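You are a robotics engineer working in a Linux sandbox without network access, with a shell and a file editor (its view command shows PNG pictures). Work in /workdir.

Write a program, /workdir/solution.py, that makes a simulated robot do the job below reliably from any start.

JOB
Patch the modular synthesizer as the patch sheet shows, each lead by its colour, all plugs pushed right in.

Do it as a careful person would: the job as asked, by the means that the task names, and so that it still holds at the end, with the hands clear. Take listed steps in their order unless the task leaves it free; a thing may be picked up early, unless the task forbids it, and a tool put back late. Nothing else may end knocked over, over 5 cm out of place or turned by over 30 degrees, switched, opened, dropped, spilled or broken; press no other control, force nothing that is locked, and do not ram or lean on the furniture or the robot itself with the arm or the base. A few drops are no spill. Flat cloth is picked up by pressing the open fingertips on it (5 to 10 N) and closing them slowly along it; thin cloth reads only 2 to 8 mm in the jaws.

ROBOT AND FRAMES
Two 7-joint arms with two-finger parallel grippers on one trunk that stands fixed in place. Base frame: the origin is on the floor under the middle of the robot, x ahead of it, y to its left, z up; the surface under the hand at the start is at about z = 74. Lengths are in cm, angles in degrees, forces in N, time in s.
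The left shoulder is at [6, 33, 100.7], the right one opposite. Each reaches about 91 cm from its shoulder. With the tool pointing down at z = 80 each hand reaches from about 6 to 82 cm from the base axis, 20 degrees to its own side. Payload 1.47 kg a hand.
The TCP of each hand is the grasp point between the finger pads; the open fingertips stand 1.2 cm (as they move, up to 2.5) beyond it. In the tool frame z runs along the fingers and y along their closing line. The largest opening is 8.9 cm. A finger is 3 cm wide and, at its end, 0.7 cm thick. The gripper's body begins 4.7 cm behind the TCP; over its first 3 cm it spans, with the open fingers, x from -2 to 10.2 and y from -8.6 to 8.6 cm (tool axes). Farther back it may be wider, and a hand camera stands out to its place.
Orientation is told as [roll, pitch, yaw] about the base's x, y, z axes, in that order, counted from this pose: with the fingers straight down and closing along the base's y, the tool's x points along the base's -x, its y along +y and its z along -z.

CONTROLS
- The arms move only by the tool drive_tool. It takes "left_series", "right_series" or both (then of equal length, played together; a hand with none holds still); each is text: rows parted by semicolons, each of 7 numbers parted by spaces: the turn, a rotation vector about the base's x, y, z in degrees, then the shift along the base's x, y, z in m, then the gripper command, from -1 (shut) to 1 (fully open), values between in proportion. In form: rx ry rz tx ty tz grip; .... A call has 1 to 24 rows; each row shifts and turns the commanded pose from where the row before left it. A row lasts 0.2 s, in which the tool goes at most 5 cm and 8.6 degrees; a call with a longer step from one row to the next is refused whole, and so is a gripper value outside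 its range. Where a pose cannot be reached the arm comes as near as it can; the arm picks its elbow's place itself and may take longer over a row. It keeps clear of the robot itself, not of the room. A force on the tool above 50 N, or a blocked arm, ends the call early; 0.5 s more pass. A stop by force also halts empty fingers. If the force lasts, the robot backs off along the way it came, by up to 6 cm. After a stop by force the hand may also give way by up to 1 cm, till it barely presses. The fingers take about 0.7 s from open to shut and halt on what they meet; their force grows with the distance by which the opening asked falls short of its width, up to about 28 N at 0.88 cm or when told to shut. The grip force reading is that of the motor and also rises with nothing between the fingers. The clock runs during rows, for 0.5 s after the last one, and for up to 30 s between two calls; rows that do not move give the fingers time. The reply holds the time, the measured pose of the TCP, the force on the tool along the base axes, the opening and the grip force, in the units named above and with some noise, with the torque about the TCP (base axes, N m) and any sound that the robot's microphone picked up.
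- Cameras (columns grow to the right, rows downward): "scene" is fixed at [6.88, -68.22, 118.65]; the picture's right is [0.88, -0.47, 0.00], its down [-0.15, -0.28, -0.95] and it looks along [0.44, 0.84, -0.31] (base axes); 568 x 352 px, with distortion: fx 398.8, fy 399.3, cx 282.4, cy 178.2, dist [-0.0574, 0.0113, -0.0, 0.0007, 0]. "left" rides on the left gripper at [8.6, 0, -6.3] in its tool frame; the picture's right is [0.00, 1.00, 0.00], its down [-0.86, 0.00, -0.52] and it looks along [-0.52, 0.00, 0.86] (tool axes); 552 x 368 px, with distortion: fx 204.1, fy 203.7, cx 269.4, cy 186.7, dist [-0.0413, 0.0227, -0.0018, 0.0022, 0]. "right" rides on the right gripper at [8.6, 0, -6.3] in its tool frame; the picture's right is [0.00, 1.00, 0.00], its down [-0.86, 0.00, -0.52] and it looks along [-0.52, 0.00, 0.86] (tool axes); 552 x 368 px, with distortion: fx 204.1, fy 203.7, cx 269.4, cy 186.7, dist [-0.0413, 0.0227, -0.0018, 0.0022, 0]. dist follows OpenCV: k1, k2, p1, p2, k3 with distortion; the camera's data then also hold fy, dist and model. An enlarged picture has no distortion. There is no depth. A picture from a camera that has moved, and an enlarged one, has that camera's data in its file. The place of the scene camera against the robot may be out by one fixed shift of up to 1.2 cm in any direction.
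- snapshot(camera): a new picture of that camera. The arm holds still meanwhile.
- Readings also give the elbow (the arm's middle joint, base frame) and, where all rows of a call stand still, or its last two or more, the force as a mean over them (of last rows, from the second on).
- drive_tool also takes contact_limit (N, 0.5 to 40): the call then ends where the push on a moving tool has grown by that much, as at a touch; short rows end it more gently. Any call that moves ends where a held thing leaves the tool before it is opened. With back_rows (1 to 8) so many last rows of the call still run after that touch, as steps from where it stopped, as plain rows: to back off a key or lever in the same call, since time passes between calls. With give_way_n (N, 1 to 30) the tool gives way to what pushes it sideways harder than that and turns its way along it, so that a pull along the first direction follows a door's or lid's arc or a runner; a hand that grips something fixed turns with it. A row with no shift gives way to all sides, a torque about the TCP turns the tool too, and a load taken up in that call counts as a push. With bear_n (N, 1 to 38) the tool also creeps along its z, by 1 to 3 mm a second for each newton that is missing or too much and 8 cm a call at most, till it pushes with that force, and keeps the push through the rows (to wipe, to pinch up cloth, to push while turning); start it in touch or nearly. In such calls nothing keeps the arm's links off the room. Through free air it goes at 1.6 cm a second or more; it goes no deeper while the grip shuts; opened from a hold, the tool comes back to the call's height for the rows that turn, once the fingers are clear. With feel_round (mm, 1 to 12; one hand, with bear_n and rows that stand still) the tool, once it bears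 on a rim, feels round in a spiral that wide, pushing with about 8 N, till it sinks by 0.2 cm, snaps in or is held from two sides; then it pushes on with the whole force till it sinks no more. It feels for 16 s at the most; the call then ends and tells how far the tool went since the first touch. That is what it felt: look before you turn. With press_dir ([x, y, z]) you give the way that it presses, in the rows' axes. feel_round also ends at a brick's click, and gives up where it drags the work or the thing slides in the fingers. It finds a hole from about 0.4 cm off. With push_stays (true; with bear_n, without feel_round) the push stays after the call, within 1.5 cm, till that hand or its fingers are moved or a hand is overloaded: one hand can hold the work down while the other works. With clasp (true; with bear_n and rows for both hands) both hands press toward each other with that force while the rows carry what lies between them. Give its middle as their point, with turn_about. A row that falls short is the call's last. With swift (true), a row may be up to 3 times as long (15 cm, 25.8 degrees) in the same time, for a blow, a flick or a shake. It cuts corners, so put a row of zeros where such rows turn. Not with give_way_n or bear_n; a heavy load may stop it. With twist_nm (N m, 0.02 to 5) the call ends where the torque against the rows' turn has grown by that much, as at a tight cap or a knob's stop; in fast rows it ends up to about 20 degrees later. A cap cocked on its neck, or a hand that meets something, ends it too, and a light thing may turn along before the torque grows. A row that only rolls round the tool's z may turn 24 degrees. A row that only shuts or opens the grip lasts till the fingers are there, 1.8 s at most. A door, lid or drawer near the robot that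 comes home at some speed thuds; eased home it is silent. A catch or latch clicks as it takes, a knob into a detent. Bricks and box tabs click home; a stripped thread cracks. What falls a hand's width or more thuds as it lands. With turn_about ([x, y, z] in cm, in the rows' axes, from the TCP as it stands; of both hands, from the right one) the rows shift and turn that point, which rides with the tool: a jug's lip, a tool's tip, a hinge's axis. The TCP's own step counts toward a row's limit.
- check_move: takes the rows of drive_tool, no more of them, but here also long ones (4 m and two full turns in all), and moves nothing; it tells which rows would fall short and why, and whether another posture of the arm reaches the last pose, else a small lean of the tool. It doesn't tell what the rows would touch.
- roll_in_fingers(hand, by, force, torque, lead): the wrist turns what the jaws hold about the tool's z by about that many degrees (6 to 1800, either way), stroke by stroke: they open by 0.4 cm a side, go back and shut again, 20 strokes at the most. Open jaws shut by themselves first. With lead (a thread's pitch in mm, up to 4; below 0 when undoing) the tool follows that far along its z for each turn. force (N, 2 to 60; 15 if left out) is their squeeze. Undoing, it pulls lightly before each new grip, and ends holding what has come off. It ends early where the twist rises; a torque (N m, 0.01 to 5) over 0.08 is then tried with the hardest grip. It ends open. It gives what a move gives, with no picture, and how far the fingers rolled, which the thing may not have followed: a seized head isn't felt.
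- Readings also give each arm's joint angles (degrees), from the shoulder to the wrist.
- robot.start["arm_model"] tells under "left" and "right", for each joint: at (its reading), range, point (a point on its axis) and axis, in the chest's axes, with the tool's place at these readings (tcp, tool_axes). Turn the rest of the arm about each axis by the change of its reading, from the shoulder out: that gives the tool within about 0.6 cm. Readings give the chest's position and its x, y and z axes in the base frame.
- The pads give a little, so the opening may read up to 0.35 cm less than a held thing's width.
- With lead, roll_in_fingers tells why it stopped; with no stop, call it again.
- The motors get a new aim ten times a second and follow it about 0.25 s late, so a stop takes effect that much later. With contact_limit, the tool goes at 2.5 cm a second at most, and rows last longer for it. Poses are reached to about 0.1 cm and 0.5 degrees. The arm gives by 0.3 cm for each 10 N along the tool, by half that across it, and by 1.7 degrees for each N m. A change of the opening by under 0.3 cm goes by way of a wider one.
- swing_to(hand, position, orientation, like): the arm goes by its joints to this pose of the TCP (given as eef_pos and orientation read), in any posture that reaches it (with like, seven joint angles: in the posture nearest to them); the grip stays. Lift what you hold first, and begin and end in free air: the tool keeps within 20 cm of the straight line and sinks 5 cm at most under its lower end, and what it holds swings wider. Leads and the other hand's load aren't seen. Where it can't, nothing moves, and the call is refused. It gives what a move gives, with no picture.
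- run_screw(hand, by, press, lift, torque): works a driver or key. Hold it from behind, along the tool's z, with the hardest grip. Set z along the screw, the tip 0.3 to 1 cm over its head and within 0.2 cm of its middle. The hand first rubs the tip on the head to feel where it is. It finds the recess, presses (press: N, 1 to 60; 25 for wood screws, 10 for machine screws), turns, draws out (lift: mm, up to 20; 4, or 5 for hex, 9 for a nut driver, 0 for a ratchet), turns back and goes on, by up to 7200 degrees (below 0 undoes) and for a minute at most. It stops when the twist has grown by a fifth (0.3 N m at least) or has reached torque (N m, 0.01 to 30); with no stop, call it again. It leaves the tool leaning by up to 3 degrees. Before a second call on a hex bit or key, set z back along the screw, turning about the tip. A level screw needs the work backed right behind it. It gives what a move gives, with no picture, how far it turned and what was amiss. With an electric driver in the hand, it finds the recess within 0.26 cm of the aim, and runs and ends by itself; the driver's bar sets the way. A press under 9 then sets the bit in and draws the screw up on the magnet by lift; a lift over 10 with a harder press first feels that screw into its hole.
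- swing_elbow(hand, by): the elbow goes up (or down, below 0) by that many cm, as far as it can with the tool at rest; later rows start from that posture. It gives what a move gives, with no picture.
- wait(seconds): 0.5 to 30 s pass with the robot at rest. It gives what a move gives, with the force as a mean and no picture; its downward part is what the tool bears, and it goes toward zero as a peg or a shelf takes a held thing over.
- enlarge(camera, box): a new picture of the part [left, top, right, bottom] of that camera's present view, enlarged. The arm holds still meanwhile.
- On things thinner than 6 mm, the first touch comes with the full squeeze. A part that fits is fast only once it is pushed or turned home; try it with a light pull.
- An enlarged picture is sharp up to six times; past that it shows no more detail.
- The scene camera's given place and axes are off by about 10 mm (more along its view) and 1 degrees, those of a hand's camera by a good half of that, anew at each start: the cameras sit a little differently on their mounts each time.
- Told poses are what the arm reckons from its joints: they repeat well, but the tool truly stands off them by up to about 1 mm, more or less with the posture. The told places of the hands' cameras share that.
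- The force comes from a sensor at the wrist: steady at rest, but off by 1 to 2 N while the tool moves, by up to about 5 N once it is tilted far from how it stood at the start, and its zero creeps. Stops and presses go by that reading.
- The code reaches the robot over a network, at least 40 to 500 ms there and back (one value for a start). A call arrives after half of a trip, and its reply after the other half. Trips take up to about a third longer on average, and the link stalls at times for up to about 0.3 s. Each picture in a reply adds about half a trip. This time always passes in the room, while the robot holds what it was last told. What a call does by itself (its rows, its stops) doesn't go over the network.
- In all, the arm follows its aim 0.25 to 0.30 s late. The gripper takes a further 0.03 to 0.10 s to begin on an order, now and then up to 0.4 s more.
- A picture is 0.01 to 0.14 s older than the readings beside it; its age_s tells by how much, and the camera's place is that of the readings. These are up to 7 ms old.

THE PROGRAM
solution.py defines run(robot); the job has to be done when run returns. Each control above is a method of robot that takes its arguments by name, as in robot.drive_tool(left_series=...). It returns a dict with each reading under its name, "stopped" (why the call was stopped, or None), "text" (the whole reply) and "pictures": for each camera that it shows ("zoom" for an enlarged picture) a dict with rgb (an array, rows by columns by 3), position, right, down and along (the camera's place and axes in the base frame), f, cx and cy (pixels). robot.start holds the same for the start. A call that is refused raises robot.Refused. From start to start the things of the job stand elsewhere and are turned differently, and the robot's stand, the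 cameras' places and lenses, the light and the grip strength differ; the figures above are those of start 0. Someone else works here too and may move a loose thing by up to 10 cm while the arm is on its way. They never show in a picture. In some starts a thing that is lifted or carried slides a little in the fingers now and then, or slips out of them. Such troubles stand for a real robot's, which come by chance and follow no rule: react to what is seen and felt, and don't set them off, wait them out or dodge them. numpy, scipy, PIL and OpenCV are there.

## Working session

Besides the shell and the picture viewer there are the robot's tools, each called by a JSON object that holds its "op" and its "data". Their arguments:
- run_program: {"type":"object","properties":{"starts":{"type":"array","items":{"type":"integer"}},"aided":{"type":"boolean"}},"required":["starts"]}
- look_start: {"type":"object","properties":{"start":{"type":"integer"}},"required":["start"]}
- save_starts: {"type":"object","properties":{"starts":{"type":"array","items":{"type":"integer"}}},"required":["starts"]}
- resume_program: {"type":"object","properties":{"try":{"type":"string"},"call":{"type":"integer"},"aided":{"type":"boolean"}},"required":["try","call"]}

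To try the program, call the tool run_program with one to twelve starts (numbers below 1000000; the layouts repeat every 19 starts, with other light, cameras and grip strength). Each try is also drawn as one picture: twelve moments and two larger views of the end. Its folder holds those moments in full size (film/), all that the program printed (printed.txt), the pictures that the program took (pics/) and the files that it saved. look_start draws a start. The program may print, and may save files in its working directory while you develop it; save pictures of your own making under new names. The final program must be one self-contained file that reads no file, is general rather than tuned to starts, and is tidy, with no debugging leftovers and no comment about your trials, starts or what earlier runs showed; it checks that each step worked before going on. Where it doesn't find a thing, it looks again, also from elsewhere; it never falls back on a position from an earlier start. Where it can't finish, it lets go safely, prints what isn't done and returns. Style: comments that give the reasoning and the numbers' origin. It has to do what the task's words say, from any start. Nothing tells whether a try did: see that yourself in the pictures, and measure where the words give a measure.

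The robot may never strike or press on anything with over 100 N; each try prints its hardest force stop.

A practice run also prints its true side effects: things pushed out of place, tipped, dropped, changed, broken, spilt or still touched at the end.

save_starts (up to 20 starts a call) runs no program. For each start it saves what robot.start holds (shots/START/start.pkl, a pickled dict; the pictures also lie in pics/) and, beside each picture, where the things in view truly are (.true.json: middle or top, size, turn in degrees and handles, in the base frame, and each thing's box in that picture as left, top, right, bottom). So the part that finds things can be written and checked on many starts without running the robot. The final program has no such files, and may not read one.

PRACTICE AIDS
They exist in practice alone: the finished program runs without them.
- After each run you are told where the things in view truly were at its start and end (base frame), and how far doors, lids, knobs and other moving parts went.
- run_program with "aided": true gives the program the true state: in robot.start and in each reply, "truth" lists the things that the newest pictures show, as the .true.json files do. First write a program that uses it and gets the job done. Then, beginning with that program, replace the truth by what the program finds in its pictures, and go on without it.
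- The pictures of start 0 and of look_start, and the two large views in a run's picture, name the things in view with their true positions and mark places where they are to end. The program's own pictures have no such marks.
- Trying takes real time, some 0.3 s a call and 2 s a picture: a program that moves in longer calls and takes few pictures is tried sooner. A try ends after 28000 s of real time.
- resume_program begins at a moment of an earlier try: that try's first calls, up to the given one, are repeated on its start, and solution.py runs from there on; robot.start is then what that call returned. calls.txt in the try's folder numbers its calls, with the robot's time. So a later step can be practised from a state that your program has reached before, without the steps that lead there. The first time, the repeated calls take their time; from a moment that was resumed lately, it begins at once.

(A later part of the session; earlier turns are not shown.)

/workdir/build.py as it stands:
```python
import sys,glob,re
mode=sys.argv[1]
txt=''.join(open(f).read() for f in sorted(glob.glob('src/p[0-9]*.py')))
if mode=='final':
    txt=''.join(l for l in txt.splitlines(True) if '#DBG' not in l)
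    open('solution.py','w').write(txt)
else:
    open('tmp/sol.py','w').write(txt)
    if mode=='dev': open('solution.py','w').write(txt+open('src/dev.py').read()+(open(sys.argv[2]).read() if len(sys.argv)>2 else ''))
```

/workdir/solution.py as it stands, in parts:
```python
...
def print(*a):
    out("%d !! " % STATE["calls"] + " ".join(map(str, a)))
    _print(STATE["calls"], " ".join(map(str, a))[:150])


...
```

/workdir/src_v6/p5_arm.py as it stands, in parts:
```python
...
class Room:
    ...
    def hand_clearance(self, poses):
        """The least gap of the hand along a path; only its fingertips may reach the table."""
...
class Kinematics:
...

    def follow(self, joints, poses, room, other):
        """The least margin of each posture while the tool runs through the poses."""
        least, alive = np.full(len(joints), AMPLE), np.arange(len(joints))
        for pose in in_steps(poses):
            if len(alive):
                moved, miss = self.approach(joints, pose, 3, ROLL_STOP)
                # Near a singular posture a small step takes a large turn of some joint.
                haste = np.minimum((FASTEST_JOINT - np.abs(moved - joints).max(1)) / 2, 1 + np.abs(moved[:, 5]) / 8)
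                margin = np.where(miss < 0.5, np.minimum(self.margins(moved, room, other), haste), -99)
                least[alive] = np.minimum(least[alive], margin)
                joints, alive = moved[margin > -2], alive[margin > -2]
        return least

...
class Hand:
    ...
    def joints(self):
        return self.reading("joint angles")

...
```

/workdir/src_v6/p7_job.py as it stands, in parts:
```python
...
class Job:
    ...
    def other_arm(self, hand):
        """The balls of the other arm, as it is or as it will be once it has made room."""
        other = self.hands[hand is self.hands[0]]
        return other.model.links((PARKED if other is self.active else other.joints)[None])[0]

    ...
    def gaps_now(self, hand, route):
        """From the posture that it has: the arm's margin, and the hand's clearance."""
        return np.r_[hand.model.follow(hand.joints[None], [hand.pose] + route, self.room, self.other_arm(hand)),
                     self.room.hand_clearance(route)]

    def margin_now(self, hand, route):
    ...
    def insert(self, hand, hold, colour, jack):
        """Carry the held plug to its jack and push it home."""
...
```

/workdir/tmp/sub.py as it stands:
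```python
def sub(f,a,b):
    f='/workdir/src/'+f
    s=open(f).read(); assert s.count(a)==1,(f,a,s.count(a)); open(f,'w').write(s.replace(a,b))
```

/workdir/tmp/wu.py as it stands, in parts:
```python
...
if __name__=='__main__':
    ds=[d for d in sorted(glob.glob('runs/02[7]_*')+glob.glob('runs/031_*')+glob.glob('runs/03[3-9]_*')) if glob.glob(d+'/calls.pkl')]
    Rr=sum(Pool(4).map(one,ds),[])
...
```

```bash
cd /workdir && python3 - <<'E'
import sys; sys.path.insert(0,'tmp')
from sub import sub
sub('p5_arm.py','''    def follow(self, joints, poses, room, other):
        """The least margin of each posture while the tool runs through the poses."""
''','''    def follow(self, joints, poses, room, other, hopeless=-2.0):
        """The least margin of each posture while the tool runs through the poses, or till it is hopeless."""
''')
sub('p5_arm.py','''moved[margin > -2], alive[margin > -2]''','''moved[margin > hopeless], alive[margin > hopeless]''')
sub('p7_job.py','''        return np.r_[hand.model.follow(hand.joints[None], [hand.pose] + route, self.room, self.other_arm(hand)),
                     self.room.hand_clearance(route)]
''','''        margin = hand.model.follow(hand.joints[None], [hand.pose] + route, self.room, self.other_arm(hand), -20.0)
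        return np.r_[margin, self.room.hand_clearance(route)]
''')
E
python3 build.py lib; sed -i "s#glob.glob('runs/02\[7\]_\*')+glob.glob('runs/031_\*')+##" tmp/wu.py; python3 tmp/wu.py | grep -v -E "\[-3\. +-?[12]\. +-?0\.\] was \[-[345]"
```

```text
407 0.3062310218811035
036_start215 611 left [0. 8. 0.] was [-8. 13.  0.]
036_start218 307 left [-3.  2.  0.] was [ 0.  0. -9.]
036_start218 308 left [0. 0. 0.] was [ 0.  0. -8.]
036_start218 309 left [0. 0. 0.] was [-0.  0. -6.]
036_start219 90 left [-6.  2.  0.] was [-5.  1.  0.]
036_start220 1043 left [ -3. -16.   0.] was [-0. -0. -7.]
038_start238 260 right [-3. -3.  0.] was [-3. -3. -0.]
039_start256 315 left [-3.  2.  0.] was [ 0.  0. -9.]
039_start256 316 left [0. 0. 0.] was [-0.  0. -7.]
039_start259 71 left [-6.  1.  0.] was [-6.  1.  0.]
039_start263 197 left [-3.  2.  0.] was [ -0.  -0. -12.]
039_start263 198 left [0. 0. 0.] was [ -0.   0. -11.]
039_start263 199 left [0. 0. 0.] was [ -0.   0. -10.]
```

```bash
cd /workdir && rm -rf src_v7 && cp -r src src_v7 && python3 build.py final && wc solution.py && awk 'length>120' solution.py; grep -n -i -E "note\(|DBG|truth|pickle|open\(|start [0-9]|trial|layout" solution.py; python3 -m pyflakes solution.py 2>&1 | head; sed -n 1,135p solution.py
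```

```text
 1693 11292 89233 solution.py
python3.13: No module named pyflakes
"""Patch the modular synthesizer as its patch sheet shows.

Lengths are in cm, angles in degrees, forces in N; positions are in the base frame.
"""
from collections import Counter
from functools import partial
from itertools import islice

import cv2
import numpy as np
from scipy.ndimage import gaussian_filter1d, map_coordinates
from scipy.optimize import least_squares
from scipy.spatial import ConvexHull
from scipy.spatial.distance import cdist
from scipy.spatial.transform import Rotation

TABLE = 74.0            # from the job's description; every grasp also feels for it
UP = np.array([0.0, 0.0, 1.0])

# The synthesizer, as measured in calibrated pictures. Panel coordinates are
# (s, u, n): to the viewer's right, up the slope, out of the panel; their origin
# is the middle of the row of jacks.
TILT = 24.0             # the panel leans back by this, so the jacks point this far down
JACK_Z = TABLE + 6.11
JACKS = (np.arange(12) - 5.5) * 3.0
PANEL_BOTTOM, PANEL_TOP = -3.03, 9.82
LABEL_HALF, LABEL_BOTTOM, LABEL_TOP = 1.3, -1.15, 2.45     # the patch round each OUT jack
MODULES = ((-18, -12, (200, 200, 200)), (-12, -6, (35, 35, 40)), (-6, 3, (215, 205, 160)),
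           (3, 9, (40, 85, 110)), (9, 18, (205, 205, 205)))  # from, to, colour
CASE_HALF, CASE_FRONT, CASE_BACK, CASE_TOP = 19.8, 2.3, 14.5, TABLE + 16.2
KNOB_U, KNOB_RADIUS, KNOB_HEIGHT = 6.0, 1.0, 1.6

# A plug, as distances behind the tip of its pin, and its radii.
PIN, SHOULDER, TAIL = 1.4, 4.2, 5.25
BODY_R, NECK_R, TAIL_R, CABLE_R = 0.535, 0.39, 0.29, 0.18

# The hand, in its tool frame.
CAMERA = np.array([8.6, 0.0, -6.3])
HEEL = np.array([1.5, 0.0, 2.49])     # the nearly shut fingertips' corner on the camera's side
FULL_OPENING = 8.89

COLOURS = ("yellow", "red", "blue", "green")


def unit(v):
    return v / np.linalg.norm(v, axis=-1, keepdims=True)


def turn(vector):
    """Rotation matrix of a rotation vector in degrees."""
    return cv2.Rodrigues(np.radians(np.asarray(vector, float)))[0]


def turn_between(a, b):
    """Rotation vector in degrees that takes the orientation a to b."""
    return Rotation.from_matrix(b @ a.T).as_rotvec(degrees=True)


def direction(yaw, dip=0.0):
    """Unit vector with that heading, pointing `dip` below the horizontal."""
    yaw, dip = np.broadcast_arrays(np.radians(yaw), np.radians(dip))
    return np.stack([np.cos(yaw) * np.cos(dip), np.sin(yaw) * np.cos(dip), -np.sin(dip)], -1)


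def heading(v):
    return np.degrees(np.arctan2(v[1], v[0]))


def wrapped(angle):
    return (angle + 180) % 360 - 180


FINGERS_DOWN = np.diag([-1.0, 1.0, -1.0])


def attitude(yaw, lean):
    """Tool axes with the fingertips swung forward by `lean`, the camera behind them."""
    return turn([0, 0, yaw]) @ turn([0, -lean, 0]) @ FINGERS_DOWN


class Board:
    """An upright plane that leans back: the panel or the sheet."""

    def __init__(self, origin, yaw, tilt, roll=0.0):
        self.origin, self.yaw, self.tilt = np.array(origin, float), yaw, tilt
        self.ahead = direction(yaw)
        normal, right = -direction(yaw, tilt), direction(yaw - 90)
        self.axes = np.array([right, np.cross(normal, right), normal]) @ turn(normal * roll).T
        self.right, self.normal = self.axes[0], self.axes[2]

    def at(self, s, u=0.0, n=0.0):
        return self.origin + np.stack(np.broadcast_arrays(s, u, n), -1) @ self.axes

    def local(self, points):
        return (points - self.origin) @ self.axes.T

    def over_table(self, s, out, height=0.0):
        """The point `out` in front of the origin and `height` over the table."""
        return np.r_[(self.origin + s * self.right - out * self.ahead)[:2], TABLE + height]

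    def out(self, points):
        return (self.origin - points) @ self.ahead


class View:
    """A picture and its camera's pose. `mount` corrects the told pose: a shift and a
    rotation vector, both in the camera's own axes."""

    def __init__(self, picture, mount=np.zeros(6)):
        self.picture, self.rgb, self.f = picture, picture["rgb"], picture["f"]
        told = np.array([picture["right"], picture["down"], picture["along"]], float)
        self.eye = np.asarray(picture["position"], float) + mount[:3] @ told
        self.axes = turn(mount[3:]) @ told

    def project(self, points):
        p, q = self.picture, (points - self.eye) @ self.axes.T
        depth = np.maximum(q[..., 2], 1e-3)
        x, y = q[..., 0] / depth, q[..., 1] / depth
        if "dist" in p:
            k1, k2, p1, p2, k3 = p["dist"]
            r2 = np.minimum(x * x + y * y, 4.0)     # the model only holds inside the picture
            radial = 1 + r2 * (k1 + r2 * (k2 + r2 * k3))
            x, y = (x * radial + 2 * p1 * x * y + p2 * (r2 + 2 * x * x),
                    y * radial + p1 * (r2 + 2 * y * y) + 2 * p2 * x * y)
        return np.stack([p["f"] * x + p["cx"], p.get("fy", p["f"]) * y + p["cy"]], -1)

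    def inside(self, pixels):
        rows, columns = self.rgb.shape[:2]
        return ((pixels >= 0) & (pixels <= [columns - 1, rows - 1])).all(-1)

    def resample(self, image, grid):
        """The image as it falls on a 2-D grid of points; zero outside the picture."""
        pixels = np.clip(self.project(grid), -9, 9999).astype(np.float32)
        return cv2.remap(image, pixels[..., 0], pixels[..., 1], cv2.INTER_LINEAR)
```

```bash
cd /workdir && cat > tmp/lint.py <<'E'
import ast,builtins,symtable,sys
src=open('/workdir/solution.py').read(); tree=ast.parse(src)
top=symtable.symtable(src,'s','exec'); G={s.get_name() for s in top.get_symbols() if s.is_assigned() or s.is_imported() or s.is_namespace()}
used=set()
def walk(t):
    for s in t.get_symbols():
        if s.is_referenced() and (s.is_global() or t is top):
            used.add(s.get_name())
            if s.get_name() not in G and not hasattr(builtins,s.get_name()): print('undefined',s.get_name(),t.get_name())
        if t.get_type()=='function' and s.is_local() and not s.is_referenced() and not s.is_parameter() and s.get_name()[0] not in '_.':
            if not any(s.get_name() in [x.get_name() for x in c.get_symbols()] for c in t.get_children()): print('unused local',s.get_name(),t.get_name())
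    for c in t.get_children(): walk(c)
walk(top); print('unused globals',G-used-{'run'})
attrs={n.attr for n in ast.walk(tree) if isinstance(n,ast.Attribute) and isinstance(n.ctx,ast.Load)}
print('unused methods',[f.name for c in tree.body if isinstance(c,ast.ClassDef) for f in c.body if isinstance(f,ast.FunctionDef) and f.name not in attrs and f.name[0]!='_'])
E
python3 tmp/lint.py; md5sum solution.py; python3 -c "print([(s,s%19) for s in (301,304,305,309,310,313,314,315,317,319,321,322)])"
```

```text
unused local points errors
unused local rough search_panel
unused local rough search_sheet
unused local colour_at read_sheet
unused local dots read_sheet
unused local rgb colour_at
unused local azimuth postures
unused local position links
unused local axes links
unused local pivots links
unused local frame lay_route
unused local inward go_over
unused local yaw go_over
unused local route hand_for
unused local margin hand_for
unused local bow free_spots
unused globals {'ConvexHull'}
unused methods []
d9a14057f7abb3e1bfff94716311336e  solution.py
[(301, 16), (304, 0), (305, 1), (309, 5), (310, 6), (313, 9), (314, 10), (315, 11), (317, 13), (319, 15), (321, 17), (322, 18)]
```

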